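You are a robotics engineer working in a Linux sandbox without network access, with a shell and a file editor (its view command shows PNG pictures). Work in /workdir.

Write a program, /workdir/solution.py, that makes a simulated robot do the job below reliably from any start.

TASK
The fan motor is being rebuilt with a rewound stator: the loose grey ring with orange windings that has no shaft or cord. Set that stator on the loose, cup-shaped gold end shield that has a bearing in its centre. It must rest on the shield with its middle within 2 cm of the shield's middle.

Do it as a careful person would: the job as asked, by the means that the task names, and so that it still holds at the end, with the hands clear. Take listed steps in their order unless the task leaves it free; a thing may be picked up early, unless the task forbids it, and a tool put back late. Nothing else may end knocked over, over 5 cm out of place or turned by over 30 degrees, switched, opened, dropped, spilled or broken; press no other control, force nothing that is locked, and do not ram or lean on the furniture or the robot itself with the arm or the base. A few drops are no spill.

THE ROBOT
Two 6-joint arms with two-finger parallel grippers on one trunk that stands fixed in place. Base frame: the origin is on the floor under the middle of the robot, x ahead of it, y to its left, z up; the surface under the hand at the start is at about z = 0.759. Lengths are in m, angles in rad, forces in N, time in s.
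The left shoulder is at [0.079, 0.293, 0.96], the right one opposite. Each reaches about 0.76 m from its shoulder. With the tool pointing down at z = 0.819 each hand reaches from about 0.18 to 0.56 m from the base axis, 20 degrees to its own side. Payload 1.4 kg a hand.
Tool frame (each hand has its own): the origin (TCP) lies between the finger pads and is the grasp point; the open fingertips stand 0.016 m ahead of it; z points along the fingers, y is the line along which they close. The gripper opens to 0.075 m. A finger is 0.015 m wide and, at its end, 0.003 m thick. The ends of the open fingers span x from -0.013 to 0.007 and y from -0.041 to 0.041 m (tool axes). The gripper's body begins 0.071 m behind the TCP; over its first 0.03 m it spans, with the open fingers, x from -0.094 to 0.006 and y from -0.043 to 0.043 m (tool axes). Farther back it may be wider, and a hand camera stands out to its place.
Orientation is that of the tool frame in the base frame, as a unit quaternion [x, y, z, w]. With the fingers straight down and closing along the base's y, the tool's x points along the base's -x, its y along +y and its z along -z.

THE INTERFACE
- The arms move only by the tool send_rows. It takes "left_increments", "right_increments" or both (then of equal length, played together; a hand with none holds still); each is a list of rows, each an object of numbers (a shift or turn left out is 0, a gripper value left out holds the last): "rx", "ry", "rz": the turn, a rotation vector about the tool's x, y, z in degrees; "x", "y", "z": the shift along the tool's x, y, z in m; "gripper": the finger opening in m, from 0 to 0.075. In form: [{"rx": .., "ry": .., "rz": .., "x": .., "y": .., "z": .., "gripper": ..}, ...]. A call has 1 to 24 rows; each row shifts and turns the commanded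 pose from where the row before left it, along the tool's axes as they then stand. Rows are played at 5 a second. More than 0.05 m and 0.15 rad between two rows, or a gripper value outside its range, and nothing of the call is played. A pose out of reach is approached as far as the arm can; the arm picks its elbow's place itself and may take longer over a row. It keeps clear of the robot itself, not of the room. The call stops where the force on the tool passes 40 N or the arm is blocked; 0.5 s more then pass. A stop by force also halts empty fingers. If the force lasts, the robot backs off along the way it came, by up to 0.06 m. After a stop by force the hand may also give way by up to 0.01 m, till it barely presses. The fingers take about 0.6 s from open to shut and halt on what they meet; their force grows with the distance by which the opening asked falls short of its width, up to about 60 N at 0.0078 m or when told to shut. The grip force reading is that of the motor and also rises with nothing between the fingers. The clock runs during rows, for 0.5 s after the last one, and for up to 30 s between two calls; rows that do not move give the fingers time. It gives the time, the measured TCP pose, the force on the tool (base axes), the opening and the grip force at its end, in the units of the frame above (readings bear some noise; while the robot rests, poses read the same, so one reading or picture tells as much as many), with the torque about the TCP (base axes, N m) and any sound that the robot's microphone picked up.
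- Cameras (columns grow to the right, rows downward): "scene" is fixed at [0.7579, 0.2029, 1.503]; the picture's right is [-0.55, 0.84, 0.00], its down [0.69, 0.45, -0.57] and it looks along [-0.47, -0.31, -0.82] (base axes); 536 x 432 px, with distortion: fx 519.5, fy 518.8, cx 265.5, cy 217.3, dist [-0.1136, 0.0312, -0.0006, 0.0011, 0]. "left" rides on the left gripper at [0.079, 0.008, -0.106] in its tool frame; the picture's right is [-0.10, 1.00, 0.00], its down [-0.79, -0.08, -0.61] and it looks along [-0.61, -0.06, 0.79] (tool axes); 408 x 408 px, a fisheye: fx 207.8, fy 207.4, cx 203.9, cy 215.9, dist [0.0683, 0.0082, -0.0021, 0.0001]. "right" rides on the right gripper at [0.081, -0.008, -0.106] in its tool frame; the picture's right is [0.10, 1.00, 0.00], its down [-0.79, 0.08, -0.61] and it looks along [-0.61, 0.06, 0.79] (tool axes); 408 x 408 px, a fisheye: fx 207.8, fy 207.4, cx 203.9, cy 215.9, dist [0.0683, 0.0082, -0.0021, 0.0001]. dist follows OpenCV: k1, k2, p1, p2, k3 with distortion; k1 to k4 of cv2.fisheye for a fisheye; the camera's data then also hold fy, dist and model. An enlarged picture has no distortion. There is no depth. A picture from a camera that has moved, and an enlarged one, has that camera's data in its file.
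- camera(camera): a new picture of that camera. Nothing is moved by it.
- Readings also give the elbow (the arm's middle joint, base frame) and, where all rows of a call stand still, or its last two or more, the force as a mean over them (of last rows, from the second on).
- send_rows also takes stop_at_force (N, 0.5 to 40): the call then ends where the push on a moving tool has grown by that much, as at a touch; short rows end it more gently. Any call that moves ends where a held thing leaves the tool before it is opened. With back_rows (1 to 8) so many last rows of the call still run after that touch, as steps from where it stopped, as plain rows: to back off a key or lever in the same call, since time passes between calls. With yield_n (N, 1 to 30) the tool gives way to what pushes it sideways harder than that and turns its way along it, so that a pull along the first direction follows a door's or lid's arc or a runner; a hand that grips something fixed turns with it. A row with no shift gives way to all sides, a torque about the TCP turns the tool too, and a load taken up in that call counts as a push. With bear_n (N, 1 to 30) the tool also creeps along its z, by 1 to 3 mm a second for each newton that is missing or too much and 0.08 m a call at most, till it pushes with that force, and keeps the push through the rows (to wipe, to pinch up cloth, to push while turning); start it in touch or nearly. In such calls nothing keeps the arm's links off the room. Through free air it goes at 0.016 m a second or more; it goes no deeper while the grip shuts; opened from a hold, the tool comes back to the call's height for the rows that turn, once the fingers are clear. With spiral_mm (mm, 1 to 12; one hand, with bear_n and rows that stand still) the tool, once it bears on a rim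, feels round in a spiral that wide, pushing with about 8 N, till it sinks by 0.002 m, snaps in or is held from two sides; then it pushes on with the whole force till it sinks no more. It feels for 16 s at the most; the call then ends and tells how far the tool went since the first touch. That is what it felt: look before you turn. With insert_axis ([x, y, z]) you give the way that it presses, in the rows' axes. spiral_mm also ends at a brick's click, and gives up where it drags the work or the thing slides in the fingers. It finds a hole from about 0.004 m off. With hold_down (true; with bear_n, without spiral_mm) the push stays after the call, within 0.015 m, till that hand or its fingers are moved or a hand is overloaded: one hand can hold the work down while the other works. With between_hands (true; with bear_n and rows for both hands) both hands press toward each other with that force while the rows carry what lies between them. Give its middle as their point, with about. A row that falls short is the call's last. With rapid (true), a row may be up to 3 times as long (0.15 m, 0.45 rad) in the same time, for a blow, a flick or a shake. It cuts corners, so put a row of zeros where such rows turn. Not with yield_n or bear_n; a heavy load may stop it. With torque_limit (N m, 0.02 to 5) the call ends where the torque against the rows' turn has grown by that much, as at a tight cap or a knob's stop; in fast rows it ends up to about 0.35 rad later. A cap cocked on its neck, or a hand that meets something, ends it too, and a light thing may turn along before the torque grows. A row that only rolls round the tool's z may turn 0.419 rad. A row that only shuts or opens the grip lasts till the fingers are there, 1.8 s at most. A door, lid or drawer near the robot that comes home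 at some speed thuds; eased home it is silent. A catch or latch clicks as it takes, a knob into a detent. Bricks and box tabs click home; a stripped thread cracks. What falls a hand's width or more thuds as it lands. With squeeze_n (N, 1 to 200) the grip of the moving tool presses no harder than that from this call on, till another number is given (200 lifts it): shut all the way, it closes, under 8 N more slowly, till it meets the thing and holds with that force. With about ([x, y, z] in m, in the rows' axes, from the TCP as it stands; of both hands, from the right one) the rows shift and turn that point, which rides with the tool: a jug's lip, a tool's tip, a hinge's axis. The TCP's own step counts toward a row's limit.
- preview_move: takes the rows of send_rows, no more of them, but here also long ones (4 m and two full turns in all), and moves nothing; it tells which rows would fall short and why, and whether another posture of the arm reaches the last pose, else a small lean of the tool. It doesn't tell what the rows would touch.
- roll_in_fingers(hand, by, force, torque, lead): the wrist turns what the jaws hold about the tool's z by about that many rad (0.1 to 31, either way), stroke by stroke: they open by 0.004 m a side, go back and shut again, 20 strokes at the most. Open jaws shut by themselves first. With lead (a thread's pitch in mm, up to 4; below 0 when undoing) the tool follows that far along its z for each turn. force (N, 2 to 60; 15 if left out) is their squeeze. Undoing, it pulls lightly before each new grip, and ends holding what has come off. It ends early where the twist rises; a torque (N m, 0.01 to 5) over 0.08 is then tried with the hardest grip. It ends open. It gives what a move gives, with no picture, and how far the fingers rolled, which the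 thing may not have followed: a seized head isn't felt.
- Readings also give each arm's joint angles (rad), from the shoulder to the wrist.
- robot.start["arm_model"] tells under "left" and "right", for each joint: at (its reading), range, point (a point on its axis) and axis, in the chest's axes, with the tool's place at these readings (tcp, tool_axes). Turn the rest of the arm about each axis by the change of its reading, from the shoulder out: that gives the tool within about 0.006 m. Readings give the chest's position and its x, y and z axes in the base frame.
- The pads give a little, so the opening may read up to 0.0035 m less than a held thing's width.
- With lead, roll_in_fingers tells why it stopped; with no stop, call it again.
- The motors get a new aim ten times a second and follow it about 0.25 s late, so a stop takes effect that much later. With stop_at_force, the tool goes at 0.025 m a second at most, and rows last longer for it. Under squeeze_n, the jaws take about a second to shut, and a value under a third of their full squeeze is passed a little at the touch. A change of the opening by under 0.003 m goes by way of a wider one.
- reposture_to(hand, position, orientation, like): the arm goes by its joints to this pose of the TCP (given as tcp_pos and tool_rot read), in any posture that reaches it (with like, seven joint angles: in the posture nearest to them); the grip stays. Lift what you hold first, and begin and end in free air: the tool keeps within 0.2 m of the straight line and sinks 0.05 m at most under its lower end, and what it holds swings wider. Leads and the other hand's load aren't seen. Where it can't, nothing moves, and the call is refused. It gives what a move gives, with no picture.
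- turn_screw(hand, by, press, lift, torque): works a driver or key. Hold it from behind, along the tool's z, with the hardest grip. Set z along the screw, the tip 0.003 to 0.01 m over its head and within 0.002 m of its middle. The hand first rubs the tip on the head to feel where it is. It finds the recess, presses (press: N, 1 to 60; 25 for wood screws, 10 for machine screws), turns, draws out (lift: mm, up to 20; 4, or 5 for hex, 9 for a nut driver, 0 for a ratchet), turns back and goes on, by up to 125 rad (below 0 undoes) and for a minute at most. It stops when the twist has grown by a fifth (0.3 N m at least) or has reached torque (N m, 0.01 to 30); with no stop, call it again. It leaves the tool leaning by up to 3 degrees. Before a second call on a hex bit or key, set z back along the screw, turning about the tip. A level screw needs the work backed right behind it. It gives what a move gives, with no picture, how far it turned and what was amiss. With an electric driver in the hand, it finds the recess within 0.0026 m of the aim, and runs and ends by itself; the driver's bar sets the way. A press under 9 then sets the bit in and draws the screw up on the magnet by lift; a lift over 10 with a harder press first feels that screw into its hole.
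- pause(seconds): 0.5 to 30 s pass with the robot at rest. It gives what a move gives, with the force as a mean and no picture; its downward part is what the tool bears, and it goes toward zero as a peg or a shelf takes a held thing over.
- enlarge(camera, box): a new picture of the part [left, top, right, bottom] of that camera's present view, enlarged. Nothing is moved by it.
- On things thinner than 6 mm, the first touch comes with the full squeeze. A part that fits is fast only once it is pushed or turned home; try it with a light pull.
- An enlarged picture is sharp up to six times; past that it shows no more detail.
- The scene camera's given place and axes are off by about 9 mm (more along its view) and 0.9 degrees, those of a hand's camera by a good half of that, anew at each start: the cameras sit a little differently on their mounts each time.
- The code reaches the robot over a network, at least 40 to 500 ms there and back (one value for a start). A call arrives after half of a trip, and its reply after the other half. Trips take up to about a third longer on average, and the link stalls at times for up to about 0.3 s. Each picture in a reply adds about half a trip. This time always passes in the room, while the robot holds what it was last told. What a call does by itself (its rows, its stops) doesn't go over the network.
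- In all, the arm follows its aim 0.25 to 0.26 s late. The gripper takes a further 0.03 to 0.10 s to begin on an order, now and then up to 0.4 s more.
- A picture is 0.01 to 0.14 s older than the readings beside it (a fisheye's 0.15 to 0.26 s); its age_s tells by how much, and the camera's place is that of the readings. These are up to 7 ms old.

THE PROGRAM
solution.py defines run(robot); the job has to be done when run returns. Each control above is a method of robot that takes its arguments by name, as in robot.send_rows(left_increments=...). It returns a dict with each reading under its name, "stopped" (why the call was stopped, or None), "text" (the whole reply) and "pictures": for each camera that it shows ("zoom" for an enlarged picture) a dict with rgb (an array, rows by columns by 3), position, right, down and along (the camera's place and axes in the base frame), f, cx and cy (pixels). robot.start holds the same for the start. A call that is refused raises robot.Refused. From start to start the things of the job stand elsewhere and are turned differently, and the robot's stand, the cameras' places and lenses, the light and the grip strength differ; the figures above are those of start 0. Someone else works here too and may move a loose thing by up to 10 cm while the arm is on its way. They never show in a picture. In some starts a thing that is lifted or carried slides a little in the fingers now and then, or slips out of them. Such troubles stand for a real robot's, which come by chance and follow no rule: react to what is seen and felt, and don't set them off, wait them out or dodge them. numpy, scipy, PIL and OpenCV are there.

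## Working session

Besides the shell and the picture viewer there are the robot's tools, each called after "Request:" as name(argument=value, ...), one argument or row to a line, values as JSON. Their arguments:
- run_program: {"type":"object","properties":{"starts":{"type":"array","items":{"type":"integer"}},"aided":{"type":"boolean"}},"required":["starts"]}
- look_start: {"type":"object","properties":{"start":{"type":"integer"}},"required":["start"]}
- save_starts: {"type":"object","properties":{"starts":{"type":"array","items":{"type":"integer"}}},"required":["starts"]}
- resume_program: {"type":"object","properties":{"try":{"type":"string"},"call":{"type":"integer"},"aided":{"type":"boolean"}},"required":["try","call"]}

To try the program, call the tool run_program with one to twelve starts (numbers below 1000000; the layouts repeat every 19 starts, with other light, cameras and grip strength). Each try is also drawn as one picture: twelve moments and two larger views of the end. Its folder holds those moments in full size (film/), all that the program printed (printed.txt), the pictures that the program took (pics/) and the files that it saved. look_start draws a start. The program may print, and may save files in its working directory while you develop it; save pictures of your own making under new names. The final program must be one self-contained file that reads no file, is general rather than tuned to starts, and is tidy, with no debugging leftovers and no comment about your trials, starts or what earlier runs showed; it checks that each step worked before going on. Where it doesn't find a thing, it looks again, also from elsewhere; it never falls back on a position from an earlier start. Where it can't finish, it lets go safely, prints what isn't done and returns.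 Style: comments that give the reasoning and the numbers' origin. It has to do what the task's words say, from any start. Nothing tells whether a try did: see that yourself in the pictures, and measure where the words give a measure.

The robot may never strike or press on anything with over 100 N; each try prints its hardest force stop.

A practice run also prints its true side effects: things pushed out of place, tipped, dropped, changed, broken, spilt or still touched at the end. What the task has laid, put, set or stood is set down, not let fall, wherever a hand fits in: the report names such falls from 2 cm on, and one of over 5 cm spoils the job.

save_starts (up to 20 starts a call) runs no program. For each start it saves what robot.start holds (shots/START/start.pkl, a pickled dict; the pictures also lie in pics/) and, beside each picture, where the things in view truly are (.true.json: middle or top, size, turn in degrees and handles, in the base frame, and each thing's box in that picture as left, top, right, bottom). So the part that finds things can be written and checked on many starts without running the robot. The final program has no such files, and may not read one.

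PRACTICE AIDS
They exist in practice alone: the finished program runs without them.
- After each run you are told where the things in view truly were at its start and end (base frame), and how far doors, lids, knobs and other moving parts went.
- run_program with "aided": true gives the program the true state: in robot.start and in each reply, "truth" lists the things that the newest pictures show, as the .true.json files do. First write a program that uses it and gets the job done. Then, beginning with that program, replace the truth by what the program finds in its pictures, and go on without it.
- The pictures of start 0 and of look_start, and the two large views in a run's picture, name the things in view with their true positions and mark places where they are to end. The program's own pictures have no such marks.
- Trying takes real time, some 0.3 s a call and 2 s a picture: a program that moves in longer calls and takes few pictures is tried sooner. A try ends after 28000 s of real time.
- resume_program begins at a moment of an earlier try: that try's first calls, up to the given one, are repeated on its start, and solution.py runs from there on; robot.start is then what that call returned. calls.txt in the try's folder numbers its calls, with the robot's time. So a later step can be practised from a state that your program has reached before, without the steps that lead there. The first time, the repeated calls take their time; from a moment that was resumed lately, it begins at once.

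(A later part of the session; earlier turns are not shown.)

```bash
cd /workdir; cat src/a_vision.py
```

```text
"""Set the rewound stator on the loose end shield of the fan motor.

Both parts are spotted by colour and then measured by fitting edge models to enlarged pictures.
The arm is soft and its readings are some degrees off, so every fine move is steered by what the
hand's own camera sees: fingers, stator and shield in one picture, relative to each other.
The stator is pinched by its upper winding, carried low, and its lower winding is let into the
shield's cup until the iron stack lies on the flange.

Lengths are in m and angles in rad, in the base frame unless said otherwise. The parts' sizes were
measured in enlarged pictures.
"""
from contextlib import suppress
from functools import partial
from itertools import product

import cv2
import numpy as np
from scipy.optimize import least_squares
from scipy.spatial.transform import Rotation

MM = 0.001
DEG = np.pi / 180
UP = np.array([0.0, 0.0, 1.0])
BENCH_Z = 0.759  # From the robot's description; only the first, coarse search leans on it.


class Setback(Exception):
    """A step did not work out; the job lets go safely and takes it up afresh."""


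# ---------------------------------------------------------------- Geometry

def turn(vector):
    return Rotation.from_rotvec(vector).as_matrix()


def rotvec(matrix):
    return Rotation.from_matrix(matrix).as_rotvec()


def unit(v):
    return v / (np.linalg.norm(v, axis=-1, keepdims=True) + 1e-12)


def heading(yaw):
    return np.array([np.cos(yaw), np.sin(yaw), 0.0])


def level_distance(a, b):
    return np.linalg.norm((a - b)[..., :2], axis=-1)


def angle_between(a, b):
    return np.arctan2(np.linalg.norm(np.cross(a, b)), a @ b)


def swing(a, b):
    """The shortest rotation that takes direction a to direction b."""
    return turn(unit(np.cross(a, b)) * angle_between(a, b))


class Pose:
    """A rigid placement; called with points, it maps them out of its own frame."""

    def __init__(self, rot, pos):
        self.rot, self.pos = np.array(rot, float), np.array(pos, float)
        self.axis = self.rot[:, 2]

    def __call__(self, points):
        return points @ self.rot.T + self.pos

    def __mul__(self, other):
        return Pose(self.rot @ other.rot, self(other.pos))

    def __sub__(self, other):
        """The shift and the rotation vector that lead from the other pose to this one."""
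        return np.r_[self.pos - other.pos, rotvec(self.rot @ other.rot.T)]

    def local(self, points):
        return (points - self.pos) @ self.rot

    def inverse(self):
        return Pose(self.rot.T, -self.pos @ self.rot)

    def nudged(self, delta):
        return Pose(turn(delta[3:]) @ self.rot, self.pos + delta[:3])

    def raised(self, height):
        return Pose(self.rot, self.pos + height * UP)


# ---------------------------------------------------------------- Edge models

# What the picture does on crossing an edge to the right of its tangent.
ANY, LIGHTER, DARKER, LESS_RED = range(4)


def circle(radius, z, count, centre=(0.0, 0.0)):
    angle = (np.arange(count) + 0.5) * 2 * np.pi / count
    out = np.stack([np.cos(angle), np.sin(angle), 0 * angle], -1)
    return out * radius + [*centre, z], np.cross(UP, out)


def straight(x, ys, z):
    return np.stack([0 * ys + x, ys, 0 * ys + z], -1), np.tile([0.0, 1.0, 0.0], (len(ys), 1))


def grazed(radius, z, wide, high, eye, side, count):
    """The outer (side 1) or inner (-1) line along which the sight grazes a ring of oval section.

    Gives its points, its tangents and the points' heights over the ring's middle.
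    """
    middle, along = circle(radius, z, count)
    out, ray = np.cross(along, UP), eye - middle
    angle = np.arctan2(ray[:, 2] / high, (ray * out).sum(1) / wide) - side * np.pi / 2
    height = high * np.sin(angle)
    return middle + out * wide * np.cos(angle)[:, None] + UP * height[:, None], side * along, height


def four_times(points, tangents):
    turns = [turn(UP * k * np.pi / 2) for k in range(4)]
    return np.vstack([points @ t.T for t in turns]), np.vstack([tangents @ t.T for t in turns])


def bundle(curves):
    """Join (points, tangents, kind, weight) curves into four arrays with one row a point."""
    points, tangents, kinds, weights = zip(*[
        (p, t, np.full(len(p), kind), np.full(len(p), weight)) for p, t, kind, weight in curves])
    return np.vstack(points), np.vstack(tangents), np.hstack(kinds), np.hstack(weights)


def screened(solid, points, eye, slack):
    """Which points have the solid, grown by slack, between them and the eye."""
    steps = np.geomspace(1, 140, 40)[:, None, None] * MM
    return solid.contains(points + steps * unit(eye - points), slack).any(0)


class Stator:
    """A square iron stack with rounded corners and a ring of winding on either face.

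    The origin is its middle and z its axis; it looks the same either way up.
    """
    name = "stator"
    REST = 23 * MM  # Height of the origin over what it stands on.
    FLAT, CORNER, STACK, BORE = 36.5 * MM, 44 * MM, 7 * MM, 21.2 * MM
    HOLE_AT, HOLE = 28 * MM, 2.25 * MM
    COIL_R, COIL_Z, COIL_WIDE, COIL_HIGH = 27.4 * MM, 16.3 * MM, 4.5 * MM, 6.7 * MM
    FOOT = -REST * UP  # The middle of the lower winding's underside.

    def contains(self, p, slack):
        r, z = np.hypot(p[..., 0], p[..., 1]), abs(p[..., 2])
        stack = ((abs(p[..., :2]).max(-1) < self.FLAT + slack) & (r < self.CORNER + slack)
                 & (r > self.BORE - slack) & (z < self.STACK + slack))
        coil = np.hypot((r - self.COIL_R) / (self.COIL_WIDE + slack),
                        np.maximum(z - self.COIL_Z, 0) / (self.COIL_HIGH + slack)) < 1
        return stack | coil

    def edges(self, eye):
        # The winding is lumpy, so it counts for less than the iron's crisp edges.
        coil = self.COIL_R, self.COIL_Z, self.COIL_WIDE, self.COIL_HIGH
        curves = [(*grazed(*coil, eye, side, 64)[:2], LESS_RED, 0.3) for side in (1, -1)]
        arc, along = circle(self.CORNER, 0.0, 120)
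        corner = abs(arc).max(1) < self.FLAT - 0.5 * MM
        for z in (self.STACK, -self.STACK):
            curves.append((*four_times(*straight(self.FLAT, np.linspace(-20, 20, 17) * MM, z)), ANY, 1.0))
            curves.append((arc[corner] + z * UP, along[corner], ANY, 0.6))
        curves.append((*four_times(*circle(self.HOLE, self.STACK, 10, [self.HOLE_AT] * 2)), LIGHTER, 1.0))
        curves.append((*circle(self.BORE, -self.STACK, 48), ANY, 0.6))
        model = bundle(curves)
        seen = ~screened(self, model[0], eye, -0.4 * MM)
        return [column[seen] for column in model]


class Shield:
    """A cup with a square flange and a bearing in its floor; the origin is the middle of its mouth."""
    name = "end shield"
    REST = 24 * MM
    FLAT, ROUND, RIM, SHEET = 35.9 * MM, 16.1 * MM, 34.3 * MM, 1.5 * MM
    WALL, FILLET = 35.6 * MM, 8 * MM
    HOLE_AT, HOLE = 27.8 * MM, 1.8 * MM
    BEARING_Z = -15.7 * MM
    # Where the bearing's dark bore, bright inner race, dark seal and bright outer race end.
    BEARING = ((3.9 * MM, LIGHTER), (5.8 * MM, DARKER), (9 * MM, LIGHTER), (12.6 * MM, DARKER))

    def in_sight(self, points, eye):
        """Points inside the cup show only through its mouth, those outside only past its flange."""
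        at_mouth = (points - (eye - points) * (points[:, 2] / (eye[2] - points[:, 2] + 1e-9))[:, None])[:, :2]
        past = np.linalg.norm(np.maximum(abs(at_mouth) - self.FLAT + self.ROUND, 0), axis=1) - self.ROUND
        return (points[:, 2] >= -self.SHEET) | np.where(
            points[:, 2] == self.BEARING_Z, np.hypot(*at_mouth.T) < self.RIM, past > 2.5 * MM)

    def edges(self, eye):
        curves = [(*circle(r, self.BEARING_Z, int(r / 0.4 / MM)), kind, 1.0) for r, kind in self.BEARING]
        # One side has a cut-out 20 mm wide, which the model leaves out of account.
        curves.append((*circle(self.RIM, 0.0, 72), ANY, 0.7))
        inset = self.FLAT - self.ROUND
        side = straight(self.FLAT, np.linspace(-inset, inset, 17), 0.0)
        arc = circle(self.ROUND, 0.0, 44, [inset] * 2)
        outline, along = four_times(*(np.vstack([s, a[:11]]) for s, a in zip(side, arc)))
        curves.append((outline, along, ANY, 1.0))
        facing = (np.cross(along, UP) * unit(eye - outline)).sum(1) > 0.3
        curves.append((outline[facing] - self.SHEET * UP, along[facing], ANY, 0.5))
        curves.append((*four_times(*circle(self.HOLE, 0.0, 8, [self.HOLE_AT] * 2)), ANY, 0.7))
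        outline, along, height = grazed(self.WALL - self.FILLET, self.FILLET - self.REST,
                                        self.FILLET, self.FILLET, eye, 1, 96)
        curves.append((outline[height < 0], along[height < 0], ANY, 1.0))
        model = bundle(curves)
        seen = self.in_sight(model[0], eye)
        return [column[seen] for column in model]

    def bearing_contrast(self, view, pose):
        """How much brighter both races are than the seal between them, as a logarithm; 0 if hidden."""
        levels = []
        for (inner, _), (outer, _) in zip(self.BEARING, self.BEARING[1:]):
            ring = circle((inner + outer) / 2, self.BEARING_Z, 36)[0]
            ring = pose(ring[self.in_sight(ring, pose.local(view.eye))])
            ring = ring[view.shows(ring)]
            if len(ring) < 9:
                return 0.0
            levels.append(np.log(np.median(view.sample(view.project(ring))[:, 0])))
        return min(levels[0], levels[2]) - levels[1]


class Stand:
    """The plate that the robot stands on, which overhangs the bench; 8 mm are added all round."""
    LOW, HIGH = np.array([-0.2, -0.44, 0.78]), np.array([0.168, 0.44, 0.855])

    def contains(self, p, slack):
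        return ((p > self.LOW - slack) & (p < self.HIGH + slack)).all(-1)


class Fingers:
    """The two tapering fingers, in the tool frame."""
    TIP = np.array([6, 0, 16]) * MM  # The corner of the pads that is nearest the camera.
    OUTLINE = np.array([[-22, 0, -13], [-10.6, 0, 0], [0, 0, 0], [0, 2.9, 0], [0, 7.75, -26.4]]) * MM

    def __init__(self, opening):
        self.tip = self.TIP + [0, opening / 2, 0]

    def contains(self, p, slack):
        # The slopes are those of the outline's first and last stretch.
        x, y, back = p[..., 0] - self.tip[0], abs(p[..., 1]) - self.tip[1], self.tip[2] - p[..., 2]
        return ((back > -slack) & (x < slack) & (x > -10.6 * MM - 0.88 * back - slack)
                & (y > -slack) & (y < 2.9 * MM + 0.18 * back + slack))

    def edges(self, eye):
        curves = []
        for side in (1, -1):
            corners = (self.OUTLINE + self.tip) * [1, side, 1]
            for a, b, count in zip(corners, corners[1:], (8, 8, 5, 12)):
                share = np.linspace(0.15, 0.85, count)[:, None]
                curves.append((a + share * (b - a), np.tile(unit(b - a), (count, 1)), ANY, 1.0))
        return bundle(curves)


STATOR, SHIELD, STAND = Stator(), Shield(), Stand()


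# ---------------------------------------------------------------- Pictures

def look_up(image, uv):
    where = np.clip(uv.reshape(len(uv), -1, 2), -1e4, 1e4).astype(np.float32)
    values = cv2.remap(image, where, None, cv2.INTER_LINEAR, borderMode=cv2.BORDER_REPLICATE)
    return values.reshape(uv.shape[:-1] + image.shape[2:])


class View:
    """A picture, the camera's pose, and the solids known to stand in front of things."""

    def __init__(self, picture, camera, screens=()):
        self.picture, self.camera, self.eye = picture, camera, camera.pos
        self.screens = list(screens)
        self.size = np.array(picture["rgb"].shape[1::-1])
        red, green, blue = cv2.split(picture["rgb"].astype(np.float32))
        # Brightness, redness, yellowness. Contrasts are divided by the first; the 12 grey levels
        # added to it keep the grain of dark places from counting as edges.
        self.channels = cv2.merge([(red + green + blue) / 3 + 12, red - green, green - blue])
        self.blurred, self.cluttered = {}, {}

    def project(self, points):
        x, y, z = np.moveaxis(self.camera.local(points), -1, 0)
        lens = self.picture
        model, k = lens.get("model"), lens.get("dist")
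        if model == "fisheye":
            r = np.hypot(x, y) + 1e-12
            angle = np.minimum(np.arctan2(r, z), np.pi / 2)
            scale = angle * np.polyval([*k[::-1], 1], angle ** 2) / r
            a, b = x * scale, y * scale
        else:
            a, b = x / np.maximum(z, MM), y / np.maximum(z, MM)
            if model == "radial":
                r2 = np.minimum(a * a + b * b, 1.0)  # The polynomial folds back far outside the picture.
                scale = 1 + k[0] * r2 + k[1] * r2 ** 2 + k[4] * r2 ** 3
                a, b = (a * scale + 2 * k[2] * a * b + k[3] * (r2 + 2 * a * a),
                        b * scale + 2 * k[3] * a * b + k[2] * (r2 + 2 * b * b))
        return np.stack([lens["cx"] + lens["f"] * a, lens["cy"] + lens.get("fy", lens["f"]) * b], -1)

    def covers(self, uv):
        return ((uv >= 4) & (uv <= self.size - 5)).all(-1)

    def shows(self, points):
        seen = self.covers(self.project(points)) & ~screened(STAND, points, self.eye, 0.0)
        for solid, place in self.screens:
            seen &= ~screened(solid, place.local(points), place.local(self.eye), MM)
        return seen

    def sample(self, uv, blur=0.7):
        if blur not in self.blurred:
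            self.blurred[blur] = cv2.GaussianBlur(self.channels, (0, 0), blur)
        return look_up(self.blurred[blur], uv)

    def clutter(self, uv, reach):
        """The mean contrast round these pixels, between points that lie reach to either side."""
        if reach not in self.cluttered:
            smooth = cv2.GaussianBlur(self.channels, (0, 0), 0.5 * reach)
            slope = np.linalg.norm(np.gradient(smooth, axis=(0, 1)), axis=(0, 3)) / smooth[..., 0]
            self.cluttered[reach] = cv2.GaussianBlur(2 * reach * slope, (0, 0), 4 * reach)
        return look_up(self.cluttered[reach], uv)

    def sight_axes(self, point):
        """Two directions across the line of sight to a point, and the one along it."""
        ray = unit(point - self.eye)
        side = unit(np.cross(ray, self.camera.rot[:, 1]))
        return np.array([side, np.cross(ray, side), ray])

    def scale(self, point):
        """Pixels per metre across the line of sight at a point."""
        steps = self.project(point + MM * self.sight_axes(point)[:2]) - self.project(point)
        return np.sqrt(abs(np.linalg.det(steps))) / MM

    def at_height(self, pose, height):
        """A pose slid along the line of sight, where a picture tells least, to a height that is known."""
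        ray = pose.pos - self.eye
        return Pose(pose.rot, self.eye + ray * (height - self.eye[2]) / ray[2])

    def plan(self, centre, half, step):
        """The picture laid out on a level square: its points, their values, and which are in view."""
        count = round(half / step)
        grid = np.arange(-count, count + 1) * step
        points = centre + np.stack(np.broadcast_arrays(grid[:, None], grid[None, :], 0.0), -1)
        uv = self.project(points)
        return points, self.sample(uv), self.covers(uv)

    def edges(self, part, pose):
        """The part's visible edge points with their pixel places, tangents, normals, kinds, weights."""
        points, tangents, kinds, weights = part.edges(pose.local(self.eye))
        uv, seen = self.project(pose(points)), self.shows(pose(points))
        along = unit(self.project(pose(points + 0.1 * MM * tangents)) - uv)
        normal = np.stack([-along[:, 1], along[:, 0]], -1)
        return [column[seen] for column in (points, uv, along, normal, kinds, weights)]


# ---------------------------------------------------------------- Fitting a model to a picture

FEWEST_POINTS = 30  # Five for each of a pose's six unknowns.
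SPREADS = np.array([2, 2, 1.5, 1.2, 0.9, 0.7, 0.5, 0.5]) * MM  # How far edges are sought, round by round.
# A model laid on the wrong place picks up a score of 0.25 to 0.45 from the texture; one that is
# right has 0.5 to 0.8.
ABSENT, TRUSTED, SURE = 0.4, 0.48, 0.58


def edge_strength(jump, kinds):
    choices = [np.linalg.norm(jump, axis=-1), jump[..., 0], -jump[..., 0], -jump[..., 1]]
    return np.maximum(np.choose(kinds[:, None], choices), 0)


def edges_across(view, edges, scale, reach):
    """The picture's edges along each model point's normal: offsets in pixels, and contrasts at them."""
    _, uv, along, normal, kinds, _ = edges
    step = max(0.5, 0.15 * MM * scale)
    count = int(np.ceil(reach / step)) + 3
    offsets = np.arange(-count, count + 1) * step
    line = uv[:, None] + offsets[None, :, None] * normal[:, None]
    values = sum(view.sample(line + k * 0.5 * MM * scale * along[:, None]) for k in (-1, 0, 1)) / 3
    strength = edge_strength(values[:, 4:] - values[:, :-4], kinds) / values[..., 0].mean(1, keepdims=True)
    before, here, after = strength[:, :-2], strength[:, 1:-1], strength[:, 2:]
    # Only peaks count; a parabola through each places it between the samples.
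    fraction = np.clip(0.5 * (before - after) / np.minimum(before - 2 * here + after, -1e-6), -0.5, 0.5)
    return offsets[3:-3] + fraction * step, here * (here >= before) * (here > after)


def score_of(view, part, pose):
    """The share of the model's points that lie on the strongest edge within 3.5 mm, however faint."""
    edges, scale = view.edges(part, pose), view.scale(pose.pos)
    if len(edges[0]) < FEWEST_POINTS:
        return 0.0
    offsets, contrast = edges_across(view, edges, scale, 3.5 * MM * scale)
    near = contrast * np.exp(-0.5 * (offsets / max(0.4 * MM * scale, 0.7)) ** 2)
    return float(np.average(near.max(1) / (contrast.max(1) + 0.02), weights=edges[5]))  # 2 % is grain.


def fit(view, part, start, slack=0.06, rise=20 * MM, anchor=None):
    """Draw the model onto the picture's edges by robust least squares; gives score and pose.

    In what the picture does not tell, a weak spring holds it to the anchor, or else to the start:
    it gives 20 mm on the level, rise in height and slack (rad) in its turn.
    """
    pose, anchor = start, anchor or start
    spring = np.diag(np.array([20 * MM, 20 * MM, rise, slack, slack, slack]) ** -2.0)
    for spread in SPREADS:
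        edges, scale = view.edges(part, pose), view.scale(pose.pos)
        points, uv, _, normal, _, weights = edges
        if len(points) < FEWEST_POINTS:
            break
        pixels = max(spread * scale, 0.7)
        offsets, contrast = edges_across(view, edges, scale, 2.5 * pixels)
        # Merit levels off above 12 % contrast, so that glints do not outweigh plain edges.
        merit = contrast / (contrast + 0.12) * np.exp(-0.5 * (offsets / pixels) ** 2)
        miss, weights = offsets[np.arange(len(merit)), merit.argmax(1)], weights * merit.max(1)
        jacobian = np.stack([((view.project(pose.nudged(1e-5 * d)(points)) - uv) * normal).sum(1) / 1e-5
                             for d in np.eye(6)], 1)
        delta = np.zeros(6)
        for _ in range(4):
            w = weights / (pixels ** 2 + 4 * (miss - jacobian @ delta) ** 2)
            delta = np.linalg.solve(jacobian.T @ (w[:, None] * jacobian) + spring,
                                    jacobian.T @ (w * miss) - spring @ (pose - anchor))
        pose = pose.nudged(delta)
    return score_of(view, part, pose), pose


def scan(view, part, pose, across, depth):
    """Shift the model, unturned, over a grid across and along the sight; gives the best merit and pose."""
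    step = 1.5 * MM  # Within the first of SPREADS, so that a fit can take over.
    edges = view.edges(part, pose)
    if len(edges[0]) < FEWEST_POINTS:
        return 0.0, pose
    points, _, _, normal, kinds, weights = (column[::1 + len(column) // 150] for column in edges)
    # A step in depth moves the parts' corners, 44 mm out, by as much as one across.
    steps = step, step, step * np.linalg.norm(pose.pos - view.eye) / STATOR.CORNER
    ranges = [np.arange(-round(r / s), round(r / s) + 1) * s for r, s in zip((across, across, depth), steps)]
    shifts = np.stack(np.meshgrid(*ranges), -1).reshape(-1, 3) @ view.sight_axes(pose.pos)
    uv = view.project(pose(points)[:, None] + shifts)
    reach = max(1.0, round(0.6 * step * view.scale(pose.pos), 1))
    ahead, behind = (view.sample(uv + k * reach * normal[:, None], 0.5 * reach) for k in (1, -1))
    strength = 2 * edge_strength(ahead - behind, kinds) / (ahead + behind)[..., 0]
    # An edge counts by how far it stands out, or the winding's texture would draw every model to it.
    merit = np.average(strength / (strength + 0.04 + 1.5 * view.clutter(uv, reach)), axis=0, weights=weights)
    return merit.max(), Pose(pose.rot, pose.pos + shifts[merit.argmax()])


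def best_of(results):
    return max(results, key=lambda result: result[0])


# ---------------------------------------------------------------- Finding a part

def peaks(score, points, count, apart):
    score, found = score.copy(), []
    while len(found) < count and score.max() > 0:
        best = np.unravel_index(score.argmax(), score.shape)
        found.append((float(score[best]), points[best]))
        score[level_distance(points, points[best]) < apart] = 0
    return found


def ring_contrast(image, step, inner, outer):
    """By how much a ring (radii in mm) exceeds another one round it, at each pixel.

    Of eight sectors the second to fourth weakest count: an edge or a stripe then scores nothing,
    while a finger may cover one sector.
    """
    count = int(max(*inner, *outer) * MM / step) + 1
    a, b = np.mgrid[-count:count + 1, -count:count + 1] * step / MM
    radius, sector = np.hypot(a, b), np.round(np.arctan2(a, b) / (np.pi / 4)) % 8
    contrasts = []
    for k in range(8):
        plus, minus = ((radius >= low) & (radius < high) & (sector == k) for low, high in (inner, outer))
        kernel = plus / plus.sum() - minus / minus.sum()
        contrasts.append(cv2.filter2D(image.astype(np.float32), -1, kernel.astype(np.float32)))
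    return np.maximum(np.sort(contrasts, 0)[1:4].mean(0), 0)


def spot(view, part, near, radius, count):
    """Places within radius of a point that have the part's colour and size, the likeliest first."""
    step = 3 * MM if radius > 0.1 else 1.5 * MM
    lift = UP * (STATOR.COIL_Z if part is STATOR else SHIELD.BEARING_Z / 2)
    points, plan, in_view = view.plan(near + lift, radius + 60 * MM, step)
    red, yellow = plan[..., 1] / plan[..., 0], plan[..., 2] / plan[..., 0]
    if part is STATOR:
        score = ring_contrast(np.clip(red, -0.1, 0.6), step, (22, 32), (42, 52))
    else:
        # Yellower than the bench but not orange, and full of fine reflections, unlike paint.
        gold = np.clip(yellow, 0, 0.5) - 2 * np.maximum(red - 0.2, 0)
        light = np.log(plan[..., 0])
        detail = np.minimum(abs(light - cv2.GaussianBlur(light, (0, 0), 4.5 * MM / step)), 0.1)
        score = np.sqrt(np.prod([ring_contrast(image, step, (10, 32), (48, 60)) for image in (gold, detail)], 0))
    return peaks(score * in_view * (level_distance(points, near) < radius), points - lift, count, 50 * MM)


def spot_bearing(view, near, radius):
    """Places for the shield that show a bearing's bright inner race between dark bore and seal."""
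    step, lift = 0.4 * MM, UP * SHIELD.BEARING_Z
    points, plan, in_view = view.plan(near + lift, radius + 12 * MM, step)
    rings = np.hypot(*np.mgrid[-28:29, -28:29]) * step / MM
    kernel = 0
    for low, high, weight in ((0, 3.4, -0.3), (4.1, 5.6, 0.5), (6.2, 8.6, -0.7), (9.3, 11, 0.5)):
        band = (rings >= low) & (rings < high)
        kernel = kernel + weight * band / band.sum()
    score = cv2.filter2D(np.log(plan[..., 0]), -1, kernel.astype(np.float32))
    return peaks(score * in_view * (level_distance(points, near) < radius), points - lift, 2, 10 * MM)


def fit_any_yaw(view, part, seeds, across):
    """The best fit from these poses, each tried at all turns about its axis (the parts are square)."""
    guesses = [scan(view, part, Pose(seed.rot @ turn(UP * yaw * DEG), seed.pos), across, 45 * MM)
               for seed in seeds for yaw in range(0, 90, 6)]
    guesses.sort(key=lambda guess: -guess[0])
    return [fit(view, part, pose) for _, pose in guesses[:6]]


def locate(view, part, guess, radius):
    """Score and pose of a part that lies within radius of a guess, turned any way about its axis."""
    def seeds(points, tilt=0):
        tilts = [turn(tilt * DEG * heading(k * np.pi / 4)) for k in range(8 if tilt else 1)]
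        mark = UP * (STATOR.COIL_Z if part is STATOR else SHIELD.BEARING_Z)  # What was spotted stays in place.
        return [Pose(rot @ guess.rot, point + mark - rot @ mark) for point in points for rot in tilts]

    blob = [point for _, point in spot(view, part, guess.pos, radius, 1)] or [guess.pos]
    # The cheap searches come first. The tilts are for a hand whose readings are off, and for a stator
    # that has slipped and lies with one side in the cup, or leans from the bench on the shield's edge.
    if part is STATOR:
        searches = [(seeds(blob), 6), ([guess], 12)] + [(seeds(blob, tilt), 6) for tilt in (6, 17, 28, 39)]
    else:
        bearings = [point for _, point in spot_bearing(view, guess.pos, radius)]
        searches = [(seeds(bearings), 1.5), (seeds(blob), 12), ([guess], 12), (seeds(bearings, 6), 1.5)]
    fits = [(0.0, guess)]
    for poses, across in searches:
        fits += fit_any_yaw(view, part, poses, across * MM)
        fits.append(fit(view, part, best_of(fits)[1]))  # From a poor seed, one fit does not get all the way.
        if best_of(fits)[0] > SURE:
            break
    return best_of(fits)


def follow(view, part, expected, rise=20 * MM):
    """Score and pose of a part that is within 6 mm of where it is expected, and hardly turned."""
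    starts = expected, scan(view, part, expected, 6 * MM, 6 * MM)[1]
    return best_of([fit(view, part, start, 0.03, rise, expected) for start in starts])


def track(view, part, expected):
    """Like follow, but looks 3 cm round if the part is not plainly there."""
    best = follow(view, part, expected)
    return best if best[0] > SURE else best_of([best, locate(view, part, expected, 30 * MM)])
```

```bash
cd /workdir; cat src/b_robot.py
```

```text
# ---------------------------------------------------------------- The robot

class Camera:
    """The scene camera, or the one that an arm carries."""

    def __init__(self, robot, name, arm=None):
        self.robot, self.name, self.arm = robot, name, arm
        self.lens = robot.start["pictures"][name]
        axes = np.array([self.lens[k] for k in ("right", "down", "along")], float).T
        self.mount = Pose(Rotation.from_matrix(axes).as_matrix(), self.lens["position"])
        if arm:
            self.mount = arm.tool.inverse() * self.mount

    def view(self, picture):
        if not self.arm:
            return View(picture, self.mount)
        return View(picture, self.arm.tool * self.mount, [(Fingers(self.arm.opening), self.arm.tool)])

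    def whole(self):
        return self.view(self.robot.camera(camera=self.name)["pictures"][self.name])

    def zoom(self, point, half):
        """An enlarged view that reaches half (m) to each side of a point; None if that is out of sight."""
        if self.arm:
            self.arm.settle()
        wide = self.view(self.lens)
        middle, reach = wide.project(point), half * wide.scale(point)
        if not wide.covers(middle):
            return None
        box = np.r_[np.maximum(middle - reach, 0), np.minimum(middle + reach, wide.size)]
        return self.view(self.robot.enlarge(camera=self.name, box=[int(v) for v in box])["pictures"]["zoom"])


def tool_axes(yaw, lean):
    """Fingers down, but leaning towards the heading yaw; they close across that heading."""
    return turn(UP * yaw) @ turn([0, np.pi - lean, 0])


def line(start, end, speed):
    """Poses on from start to end, five a second and well within a row's limit of 0.15 rad."""
    delta = end - start
    count = int(max(np.linalg.norm(delta[:3]) * 5 / speed, np.linalg.norm(delta[3:]) / 0.1)) + 1
    steps = np.r_[0.4, np.ones(count), 0.4] if count > 2 else np.ones(count)  # Long moves begin and end softly.
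    return [start.nudged(delta * share) for share in np.cumsum(steps) / steps.sum()]


def rows_along(poses):
    steps = [before.inverse() * after for before, after in zip(poses, poses[1:])]
    return [dict(zip(("x", "y", "z", "rx", "ry", "rz"), np.r_[s.pos, rotvec(s.rot) / DEG].tolist())) for s in steps]


class Arm:
    """One arm, aimed so that the tool, rather than the command, arrives at a goal."""
    # How far each joint trails its command by friction (rad), from sweeping it to and fro. The
    # shoulder bears the whole arm, so its friction grows with each metre of the tool's lever.
    FRICTION, DRAG = np.array([3, 1.5, 6, 5, 4, 4]) * 1e-3, np.array([0, 0.026, 0, 0, 0, 0])
    # The stator's 4 N over each joint's stiffness (N m/rad): the sag per metre of lever.
    GIVE = 4.0 / np.array([80, 80, 80, 10, 10, 10])
    OPEN = 0.075

    def __init__(self, robot, hand):
        self.robot, self.hand, self.reading = robot, hand, robot.start
        model = robot.start["arm_model"][hand]
        limits = np.array(model["range"])
        self.free = limits[:, 1] > limits[:, 0]  # The model lists a seventh joint that is fixed.
        self.limits = limits[self.free].T
        self.limits[0, 2] = 0.4  # By the model the elbow is straight at 0.24, where it cannot be steered.
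        self.home, self.points, self.axes = (np.array(model[k])[self.free] for k in ("at", "point", "axis"))
        self.chest = Pose(np.array(robot.start["chest axes"]).T, robot.start["chest position"])
        self.home_tool = Pose(np.array(model["tool_axes"]).T, model["tcp"])
        self.base = self.chest(self.points[0])
        self.skew = np.eye(3)  # The tool's true axes in those that are read; see level().
        self.start = self.tool
        self.camera = Camera(robot, hand, self)
        self.folded = self.calibrated = False
        self.reset_aim()

    def reset_aim(self):
        """Take the command to be where the arm is, as at the start or after a stop."""
        self.aim, self.way, self.load = self.joints, np.zeros(6), 0.0

    @property
    def tool(self):
        rot = Rotation.from_quat(self.reading[self.hand + "_tool_rot"]).as_matrix()
        return Pose(rot @ self.skew, self.reading[self.hand + "_tcp_pos"])

    @property
    def joints(self):
        return np.array(self.reading[self.hand + "_joint angles"])[self.free]

    @property
    def opening(self):
        return self.reading[self.hand + "_opening"]

    @property
    def presses(self):
        """Whether the tool is pushed up: in free air the stator's weight, less friction, reads -1 to -5 N."""
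        return self.reading[self.hand + "_wrist_force"][2] > 1.0

    def forward(self, joints):
        """The tool's pose as the robot would read it at these joint angles, and its Jacobian."""
        pose, axes, points = self.chest, [], []
        for rot, axis, point in zip(turn(self.axes * (joints - self.home)[:, None]), self.axes, self.points):
            axes.append(pose.rot @ axis)
            points.append(pose(point))
            pose = pose * Pose(rot, point - rot @ point)
        tool = pose * self.home_tool
        return tool, np.hstack([np.cross(axes, tool.pos - np.array(points)), axes]).T

    def inverse(self, goal, joints):
        """The joint angles near the given ones that come nearest to a goal, and by how much they miss."""
        goal = Pose(goal.rot @ self.skew.T, goal.pos)
        weights = np.array([1, 1, 1, 0.2, 0.2, 0.2])  # A radian counts as the hand's length.
        best = least_squares(lambda q: weights * (self.forward(q)[0] - goal), np.clip(joints, *self.limits),
                             lambda q: weights[:, None] * self.forward(q)[1], self.limits, xtol=1e-5, max_nfev=30)
        return best.x, np.linalg.norm(best.fun)

    def reaches(self, goal, elbow):
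        """Whether a goal can be had with the elbow at this angle or more, and no joint at its stop."""
        joints, miss = self.inverse(goal, self.home)
        return miss < MM and joints[2] > elbow and abs(joints - self.limits).min() > 0.1

    def clears(self, goals):
        """Whether the robot says that the hand gets through these poses without meeting the robot itself."""
        poses = [self.forward(self.aim)[0]] + [Pose(goal.rot @ self.skew.T, goal.pos) for goal in goals]
        return "fall short" not in self.robot.preview_move(**{self.hand + "_increments": rows_along(poses)})["text"]

    def send(self, rows):
        self.reading = self.robot.send_rows(**{self.hand + "_increments": rows})
        trouble = self.reading["stopped"] or "out of reach" in self.reading["text"] and "out of reach"
        if trouble:
            self.reset_aim()
            raise Setback(f"the {self.hand} arm did not get through ({trouble})")

    def shift_aim(self, first, last, speed):
        """Lead the command briskly to the pose of the first joint angles, and at this speed on to the last."""
        before, start, end = (self.forward(joints)[0] for joints in (self.aim, first, last))
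        rows = rows_along([before] + line(before, start, 0.12) + line(start, end, speed))
        for row in range(0, len(rows), 24):
            self.send(rows[row:row + 24])
        self.aim = last

    def lead(self, joints):
        """By how much the command has to lead these joint angles, with the present load and way."""
        levers = self.forward(joints)[1][2]
        return self.load * self.GIVE * levers + self.way * (self.FRICTION + self.DRAG * abs(levers))

    def move(self, goal, speed, within=None, load=None):
        """Go to a goal in a straight line; with within (m), correct up to twice more.

        The command leads the goal by the sag under the load (1: the stator), by the friction of each
        joint in the way that it goes, and by whatever else the tool trails it now. So against
        something solid, each move presses harder by its own length, at 0.2 to 0.6 N a millimetre.
        The lead is taken up first, or the joints would break loose one by one and bend the path.
        """
        load = self.load if load is None else load
        for _ in range(3 if within else 1):
            now, target = (self.inverse(pose, self.joints)[0] for pose in (self.tool, goal))
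            rest = self.aim - now - self.lead(now)
            # Less than 1.5 mrad is within the rounding of the readings and no reason to reverse.
            self.way = np.where(abs(target - now) > 1.5e-3, np.sign(target - now), self.way)
            self.load = load
            self.shift_aim(now + self.lead(now) + rest, target + self.lead(target) + rest, speed)
            if not within or np.linalg.norm(goal.pos - self.tool.pos) < within:
                return

    def relax(self):
        """Bring the command to where the arm is, so that it does not spring when it lets go."""
        self.shift_aim(self.aim, self.joints, 0.03)
        self.way, self.load = np.zeros(6), 0.0

    def grip(self, opening):
        self.send([{"gripper": opening}, {}])

    def settle(self):
        """A fisheye's picture is up to 0.26 s old, so the arm has to have stood still that long."""
        self.reading = self.robot.pause(seconds=0.5)

    def swing_to(self, joints):
        tool, like = self.forward(joints)[0], np.zeros(len(self.free))
        like[self.free] = joints
        self.reading = self.robot.reposture_to(
            hand=self.hand, position=tool.pos.tolist(), like=like.tolist(),
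            orientation=Rotation.from_matrix(tool.rot).as_quat().tolist())
        self.reset_aim()
        if self.reading["stopped"]:
            raise Setback(f"the {self.hand} arm was stopped: {self.reading['stopped']}")

    def fold(self):
        """Draw the hand up and back over the shoulder, out of the other arm's way."""
        if not self.folded:
            self.swing_to(np.r_[self.joints[0], -0.85, 2.15, 1.3, np.pi / 2, 0.0])
            self.folded = True

    def unfold(self):
        """Go back to the starting posture by the joints: a hand that turned while folded would meet its arm."""
        if self.folded:
            self.swing_to(self.home)
            self.folded = False

    def calibrate(self):
        """Shift the camera's mount until it sees the fingers where they are; it is up to 2 cm off."""
        view = self.camera.zoom(self.tool(Fingers.TIP), 62 * MM)
        view.screens.clear()
        fingers = Fingers(self.opening)
        score, seen = fit(view, fingers, scan(view, fingers, self.tool, 13 * MM, 18 * MM)[1], 0.002)
        if score > TRUSTED:
            mount = self.camera.mount
            self.camera.mount, self.calibrated = Pose(mount.rot, mount.pos - self.tool.local(seen.pos)), True

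    def level(self, seen):
        """Use a part that stands upright as a spirit level for the hand; gives the part's righted pose."""
        tool = self.tool
        # By way of a rotation vector, so that rounding errors cannot build up in it.
        self.skew = turn(rotvec(self.skew @ tool.rot.T @ swing(seen.axis, UP) @ tool.rot))
        return self.tool * tool.inverse() * seen
```

```bash
cd /workdir; sed -n 1,330p src/c_job.py
```

```text
# ---------------------------------------------------------------- The job

# Where the middle of the upper winding is pinched, in the tool frame. This centres it on the pads
# and leaves the fingertips 1 to 3 mm over the stack at any lean that is used.
PINCH = np.array([0, 0, 10.7]) * MM
HELD = (54 * MM, 68 * MM)  # Openings that mean the winding: 64 mm wide, less the give of the pads.
# A lean of 20 degrees keeps the gripper's body from overhanging the stator, and lets the camera look
# under it. More lean reaches farther, until at 48 degrees the camera comes down to the height of
# the parts; less lean keeps the hand and its sight off the robot's own stand.
LEANS = np.array([20, 24, 28, 32, 36, 40, 44, 48, 10, 0, -10]) * DEG
FLATTEST = 56 * DEG  # At a leaning stator the hand may lie this flat, its camera 37 mm over the bench.
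# The least elbow angle, the radius round a part that the stand may not hide, and the room to be left
# behind the hand. They leave 7, 4 and 1 cm of reach to spare; the straighter the arm, the worse it aims.
MARGINS = (1.3, 36 * MM, 12 * MM), (1.0, 36 * MM, 12 * MM), (0.6, 10 * MM, 0.0)
CARRY = 38 * MM  # Height of the stator's foot: 14 mm more than the shield, yet no great fall.
BEYOND = 40 * MM  # Held this far past the shield, the stator lets the camera see the bearing.
BESIDE = 0.10  # At this distance the parts' corners are 1 cm apart.
TILT = 8 * DEG  # For the entry; the winding's 1 mm of play in the cup allows 15 degrees.
# Where the tool has to get at a place: how far past it, how high over the bench, how much tilted.
TO_PASS = [(0.0, 0.075, 0.0)]
TO_STAND = [(0.0, 0.10, 0.0), (0.0, 0.043, 0.0)]
TO_ENTER = [(BEYOND, 0.085, 0.0), (0.0, 0.085, TILT), (0.0, 0.05, TILT), (0.0, 0.05, 0.0)]
SEATED = (STATOR.STACK - STATOR.REST) / MM  # The foot over the cup's mouth with the stack on the flange, in mm.
HOME = SEATED + 2.8  # That much allows for the error of measuring it.
DEEP = SEATED + 7  # From here down the winding's widest part is inside the cup.
ASKEW = 11 * DEG  # A part that seems tilted by more truly is: hand and camera together err by 8 at most.
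NEAREST = 0.25  # Nearer to the shoulder's axis, the hand's camera would meet the arm's own foot.
ROUNDS = 12


class Miss(Exception):
    """The winding has not gone into the cup; it is lifted out and aimed anew."""


def upright(pose):
    return angle_between(pose.axis, UP) < ASKEW


class Job:
    def __init__(self, robot):
        self.arms = [Arm(robot, "right"), Arm(robot, "left")]
        self.scene = Camera(robot, "scene")
        self.arm = None  # The working arm, with its lean and the heading of its tool.
        self.lean = self.yaw = 0.0
        self.stator = self.shield = None  # Their poses as last seen.
        self.grasp = None  # The stator's pose in the tool frame while it is held.
        self.aloft = False  # Whether it has been lifted, so that it would fall if let go.
        self.bench = BENCH_Z  # Its height as the working arm reads it.
        self.source = None  # Where the stator last stood on the bench.
        self.untouched = None  # The shield's pose before the stator first met it.
        self.failed = []  # The leans and arms with which it was not got up, or not seated flat.

    # ------------------------------------------------------------ Searching

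    def genuine(self, view, part, score, pose):
        """Whether a fit is of the part itself, and not of clutter or of a part that is like it."""
        if part is SHIELD:  # Other gold cups have no bearing, whose races are half as bright again as its seal.
            return score > TRUSTED and upright(pose) and SHIELD.bearing_contrast(view, pose) > 0.2
        # The old motor's stator lies on its side. Only the shield can hold the loose one askew.
        on_shield = self.shield and level_distance(pose.pos, self.shield.pos) < BESIDE
        return score > (TRUSTED if upright(pose) or on_shield else SURE) and pose.axis @ UP > np.cos(50 * DEG)

    def search(self, part, cameras):
        """The part's pose from whichever of these cameras shows it, or None."""
        middle = np.array([0.4, 0.0, BENCH_Z + part.REST])  # 0.7 m round this covers both arms' reach.
        likely = [(strength, camera, point) for camera in cameras
                  for strength, point in spot(camera.whole(), part, middle, 0.7, 4)
                  if min(level_distance(point, arm.base) for arm in self.arms) < 0.74]
        for _, camera, point in sorted(likely, key=lambda entry: -entry[0])[:5]:
            view = camera.zoom(point, 80 * MM)
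            if view:
                score, pose = locate(view, part, Pose(np.eye(3), point), 30 * MM)
                if self.genuine(view, part, score, pose):
                    return view.at_height(pose, middle[2]) if upright(pose) else pose
        return None

    def cameras(self):
        return [self.scene] + [arm.camera for arm in self.arms if not arm.folded]

    def find(self, part):
        """Search with empty hands: as they stand, with them out of the way, then looking about."""
        pose = self.search(part, self.cameras())
        if pose:
            return pose
        for arm in self.arms:
            arm.fold()
        pose = self.search(part, [self.scene])
        if pose:
            return pose
        for arm in self.arms:
            arm.unfold()
            for yaw in (0, -50, 50):  # A hand's starting place is known to be free; it turns there.
                arm.move(Pose(tool_axes(yaw * DEG, 10 * DEG), arm.start.pos), 0.15)
                pose = self.search(part, [arm.camera])
                if pose:
                    return pose
            arm.fold()
        raise Setback(f"the {part.name} is nowhere to be seen")

    # ------------------------------------------------------------ Choosing a posture

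    def approaches(self, arm, point, lean, stations, margins, axis=UP):
        """The headings, each with its tool poses, at which the arm reaches and sees a place along an axis."""
        elbow, radius, room = margins
        place, found = np.r_[point[:2], self.bench], []
        ring = place + circle(radius, STATOR.REST, 12)[0]
        for aside in (0, -15, 15, -30, 30, -45, 45):
            yaw = np.arctan2(*(place - arm.base)[1::-1]) + aside * DEG
            poses = [Pose(swing(UP, axis) @ tool_axes(yaw, lean - tilt), place + past * heading(yaw) + height * axis)
                     for past, height, tilt in stations]
            if any(angle_between(pose.axis, -UP) > FLATTEST
                   or screened(STAND, ring, pose(arm.camera.mount.pos), 0.0).any() for pose in poses):
                continue
            if not all(arm.reaches(pose, elbow) for pose in poses):
                break  # Turning farther aside would only shorten the reach.
            found.append((yaw, poses + [Pose(pose.rot, pose.pos - room * heading(yaw)) for pose in poses]))
        return found

    @staticmethod
    def first_clear(arm, approaches):
        return next((yaw for yaw, poses in approaches if arm.clears(poses)), None)

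    def choose_posture(self):
        """The arm and the lean that serve both parts, or failing that, the stator alone."""
        stator, shield = self.stator.pos, self.shield.pos
        axis = UP if upright(self.stator) else self.stator.axis
        arms = sorted(self.arms, key=lambda arm: max(level_distance(p, arm.base) for p in (stator, shield)))
        # The arms place things up to 3 cm apart, so the one that has begun goes on if it can.
        groups = [[self.arm], arms] if self.arm else [arms]
        options = [(both, margins, lean, arm) for both in (True, False) for group in groups
                   for margins, lean, arm in product(MARGINS, LEANS, group)]
        for both, margins, lean, arm in sorted(options, key=lambda option: self.failed.count(option[2:])):
            places = [self.approaches(arm, stator, lean, TO_STAND, margins, axis)]
            if both and places[0]:
                places.append(self.approaches(arm, shield, lean, TO_ENTER, margins))
            if all(places):
                self.arms[arm is self.arms[0]].fold()
                arm.unfold()
                yaws = [self.first_clear(arm, place) for place in places]
                if None not in yaws:
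                    self.arm, self.lean, self.yaw = arm, lean, yaws[0]
                    return
        raise Setback("the stator is out of reach")

    def heading_for(self, point, stations):
        """The working arm's heading for a place, at the lean that keeps the held stator level."""
        lean = np.arctan2(-self.grasp.axis[0], -self.grasp.axis[2])
        for margins in MARGINS:
            yaw = self.first_clear(self.arm, self.approaches(self.arm, point, lean, stations, margins))
            if yaw is not None:
                return yaw
        raise Setback(f"the {self.arm.hand} arm does not reach on with this grip")

    # ------------------------------------------------------------ Picking up

    def on_bench(self, stator):
        """Whether the stator stands upright and free of the shield; each is 72 mm across."""
        return level_distance(stator.pos, self.shield.pos) > 65 * MM and upright(stator)

    def pinch_pose(self, height):
        """The tool's pose at this height over the pinch, along the stator's own axis."""
        rot = swing(UP, self.stator.axis) @ tool_axes(self.yaw, self.lean)
        return Pose(rot, self.stator((STATOR.COIL_Z + height) * UP) - rot @ PINCH)

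    def see_stator(self, half, measure=track):
        """Measure the standing stator with the hand's camera; False if it is not where it was."""
        view = self.arm.camera.zoom(self.stator.pos, half)
        score, pose = measure(view, STATOR, self.stator) if view else (0.0, self.stator)
        if not self.genuine(view, STATOR, score, pose):
            return False
        self.stator = self.arm.level(pose) if self.on_bench(pose) else pose
        return True

    def hover(self):
        """Bring the open hand 10 cm over the stator, following it if it has been moved."""
        for _ in range(4):
            self.choose_posture()
            over = self.stator.pos
            self.arm.move(self.pinch_pose(0.10), 0.15)
            self.arm.calibrate()
            if not self.see_stator(95 * MM, partial(locate, radius=70 * MM)):
                self.stator = self.find(STATOR)
            elif level_distance(self.stator.pos, over) < 15 * MM and self.arm.calibrated:
                return
        raise Setback("the hand's camera does not make out the stator and the fingers")

    def line_up(self, height, tolerance):
        """Bring the open hand to this height over the pinch, within mm ahead, to the side and up."""
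        for _ in range(5):
            self.arm.move(self.pinch_pose(height), 0.05, within=2 * MM)
            if not self.see_stator(62 * MM):
                raise Setback("the stator is no longer under the hand")
            axes = swing(UP, self.stator.axis) @ turn(UP * self.yaw)
            miss = (self.arm.tool.pos - self.pinch_pose(height).pos) @ axes / MM
            if (abs(miss) < tolerance).all():
                return
            if height < STATOR.REST and abs(miss[1]) > 6:
                raise Setback("the stator is not between the fingers")
        raise Setback("the hand does not settle at the stator")

    def pick_up(self):
        self.hover()
        arm = self.arm
        # The open fingers clear the winding by 5 mm a side: line up 3 cm over it, then go down.
        self.line_up(30 * MM, [4, 2.5, 6])
        for height in (0.5 * MM, 3 * MM):
            self.line_up(height, [3, 3.5, 1.7])
            stator = arm.tool.inverse() * self.stator
            arm.grip(0.0)
            if arm.opening < HELD[1]:
                break
            arm.grip(Arm.OPEN)  # The very tips have caught the stack, which is 73 mm wide.
        self.grasp = stator
        if self.on_bench(self.stator) or self.source is None:
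            self.source = self.foot
            self.bench = self.source[2]
        self.see_held()
        self.aloft = True
        self.lift()
        self.see_held()

    # ------------------------------------------------------------ Carrying

    @property
    def foot(self):
        return (self.arm.tool * self.grasp)(STATOR.FOOT)

    def feel_held(self):
        if not HELD[0] < self.arm.opening < HELD[1]:
            raise Setback("the stator is not in the fingers")

    def see_held(self, point=None, half=65 * MM):
        """Measure the stator in the fingers, where it may have slid; gives the view."""
        self.feel_held()
        arm = self.arm
        view = arm.camera.zoom((arm.tool * self.grasp).pos if point is None else point, half)
        score, pose = track(view, STATOR, arm.tool * self.grasp) if view else (0.0, None)
        self.feel_held()
        if score < TRUSTED:
            raise Setback("the stator cannot be made out in the fingers")
        self.grasp = arm.tool.inverse() * pose
        # The pads cover some 12 mm of the winding; half of that off, a fresh grip is safer.
        slid = np.linalg.norm(self.grasp(STATOR.COIL_Z * UP) - PINCH)
        if slid > 7 * MM or angle_between(self.grasp.axis, tool_axes(0, self.lean)[2]) > 15 * DEG:
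            raise Setback("the stator has slid in the fingers")
        view.screens.append((STATOR, pose))
        return view

    def bring(self, foot, speed, tilt=0.0, **options):
        """Move the held stator's foot to a point, level or with its far side tilted down."""
        rot = tool_axes(self.yaw, self.lean)
        rot = swing(rot @ self.grasp.axis, UP * np.cos(tilt) + heading(self.yaw) * np.sin(tilt)) @ rot
        self.arm.move(Pose(rot, foot - rot @ self.grasp(STATOR.FOOT)), speed, **options)

    def lift(self):
        """Raise the foot straight up to the height for carrying, unless it is there already."""
        rise = self.bench + CARRY - self.foot[2]
        if rise > 2 * MM:
            self.arm.move(self.arm.tool.raised(rise), 0.04, within=4 * MM, load=1.0)

    def carry(self, point, stations, look=True):
        """Take the stator to the first of these stations, by short legs, so that a slip shows early."""
        self.lift()
        legs = int(level_distance(self.foot, point) / 0.15) + 1
        for place in np.linspace(self.foot, point, legs + 1)[1:-1]:
            out = (place - self.arm.base) * [1, 1, 0]
            place += unit(out) * max(0.0, NEAREST - np.linalg.norm(out))
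            self.yaw = self.heading_for(place, TO_PASS)
            self.bring(np.r_[place[:2], self.bench + CARRY], 0.1, within=6 * MM)
            if look:
                self.see_held()
        self.yaw = self.heading_for(point, stations)
        self.bring(np.r_[point[:2], self.bench + CARRY] + stations[0][0] * heading(self.yaw), 0.1, within=6 * MM)

    def reach_shield(self):
        """Hold the stator just past the shield and measure that whole, following it if it has been moved."""
        for aside in (0, 0, 1, -1, 0):
            # Where it is not seen, the stator may hide it; so the next looks are from either side.
            aim = self.shield.pos
            self.carry(aim + aside * 60 * MM * heading(self.yaw + np.pi / 2), TO_ENTER)
            view = self.see_held(aim + 15 * MM * heading(self.yaw), 85 * MM)
            score, pose = locate(view, SHIELD, self.shield, 40 * MM)
            if score > TRUSTED and upright(pose):
                self.shield = self.arm.level(pose)
                self.bench = self.shield.pos[2] - SHIELD.REST
                if not aside and level_distance(self.shield.pos, aim) < 25 * MM:
                    return
            else:
                self.shield = self.search(SHIELD, self.cameras()) or self.shield
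        raise Setback("the hand's camera does not make out the end shield")

    # ------------------------------------------------------------ Setting down

    def step_to(self, offset, speed=0.015, tilt=TILT):
        """Bring the foot to an offset from the middle of the cup's mouth, and see where it has got to.

        Both are in mm: ahead, to the left, up. With the two parts in one picture, that is good to
        1 mm. A mere sliver of the shield does not tell its height, so that is held to the 2 mm by
        which the arm's readings wander; if even less shows, it is taken to be where it was last seen.
        """
        axes = turn(UP * self.yaw)
        self.bring(self.shield.pos + axes @ offset * MM, speed, tilt)
        view = self.see_held(self.shield.pos + 15 * MM * UP, 70 * MM)
        score, pose = follow(view, SHIELD, self.shield, 2 * MM)
        if score > SURE:
            self.shield = pose
        elif 0 < score < ABSENT and offset[2] >= 0:  # It has been taken away while the stator was above it.
            raise Miss
        return (self.foot - self.shield.pos) @ axes / MM

    def dip(self):
        """Hang the tilted winding's far side into the mouth, 5 mm short of its middle; gives the offset.

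        There it has room to spare. The arm ends each step up to 4 mm too high or low, hence the repeats.
        """
        x, y, z = self.step_to([-5, 0, 15], 0.05)
        for _ in range(5):
            if abs(y) > 1.5 or abs(x + 5) > 4:
                x, y, z = self.step_to([np.clip(x, -7, -3), 0, max(z, 11)])
        x, y, z = self.step_to([-5, 0, 0], 0.02)
        for _ in range(4):
            if z > 2 or abs(y) > 1.3:
                x, y, z = self.step_to([min(x, -4), 0, z - 4 * (z > 2)])
        return x, y, z

    def enter(self):
        """Let the lower winding into the cup until it is past the rim all round; gives the offset.
```

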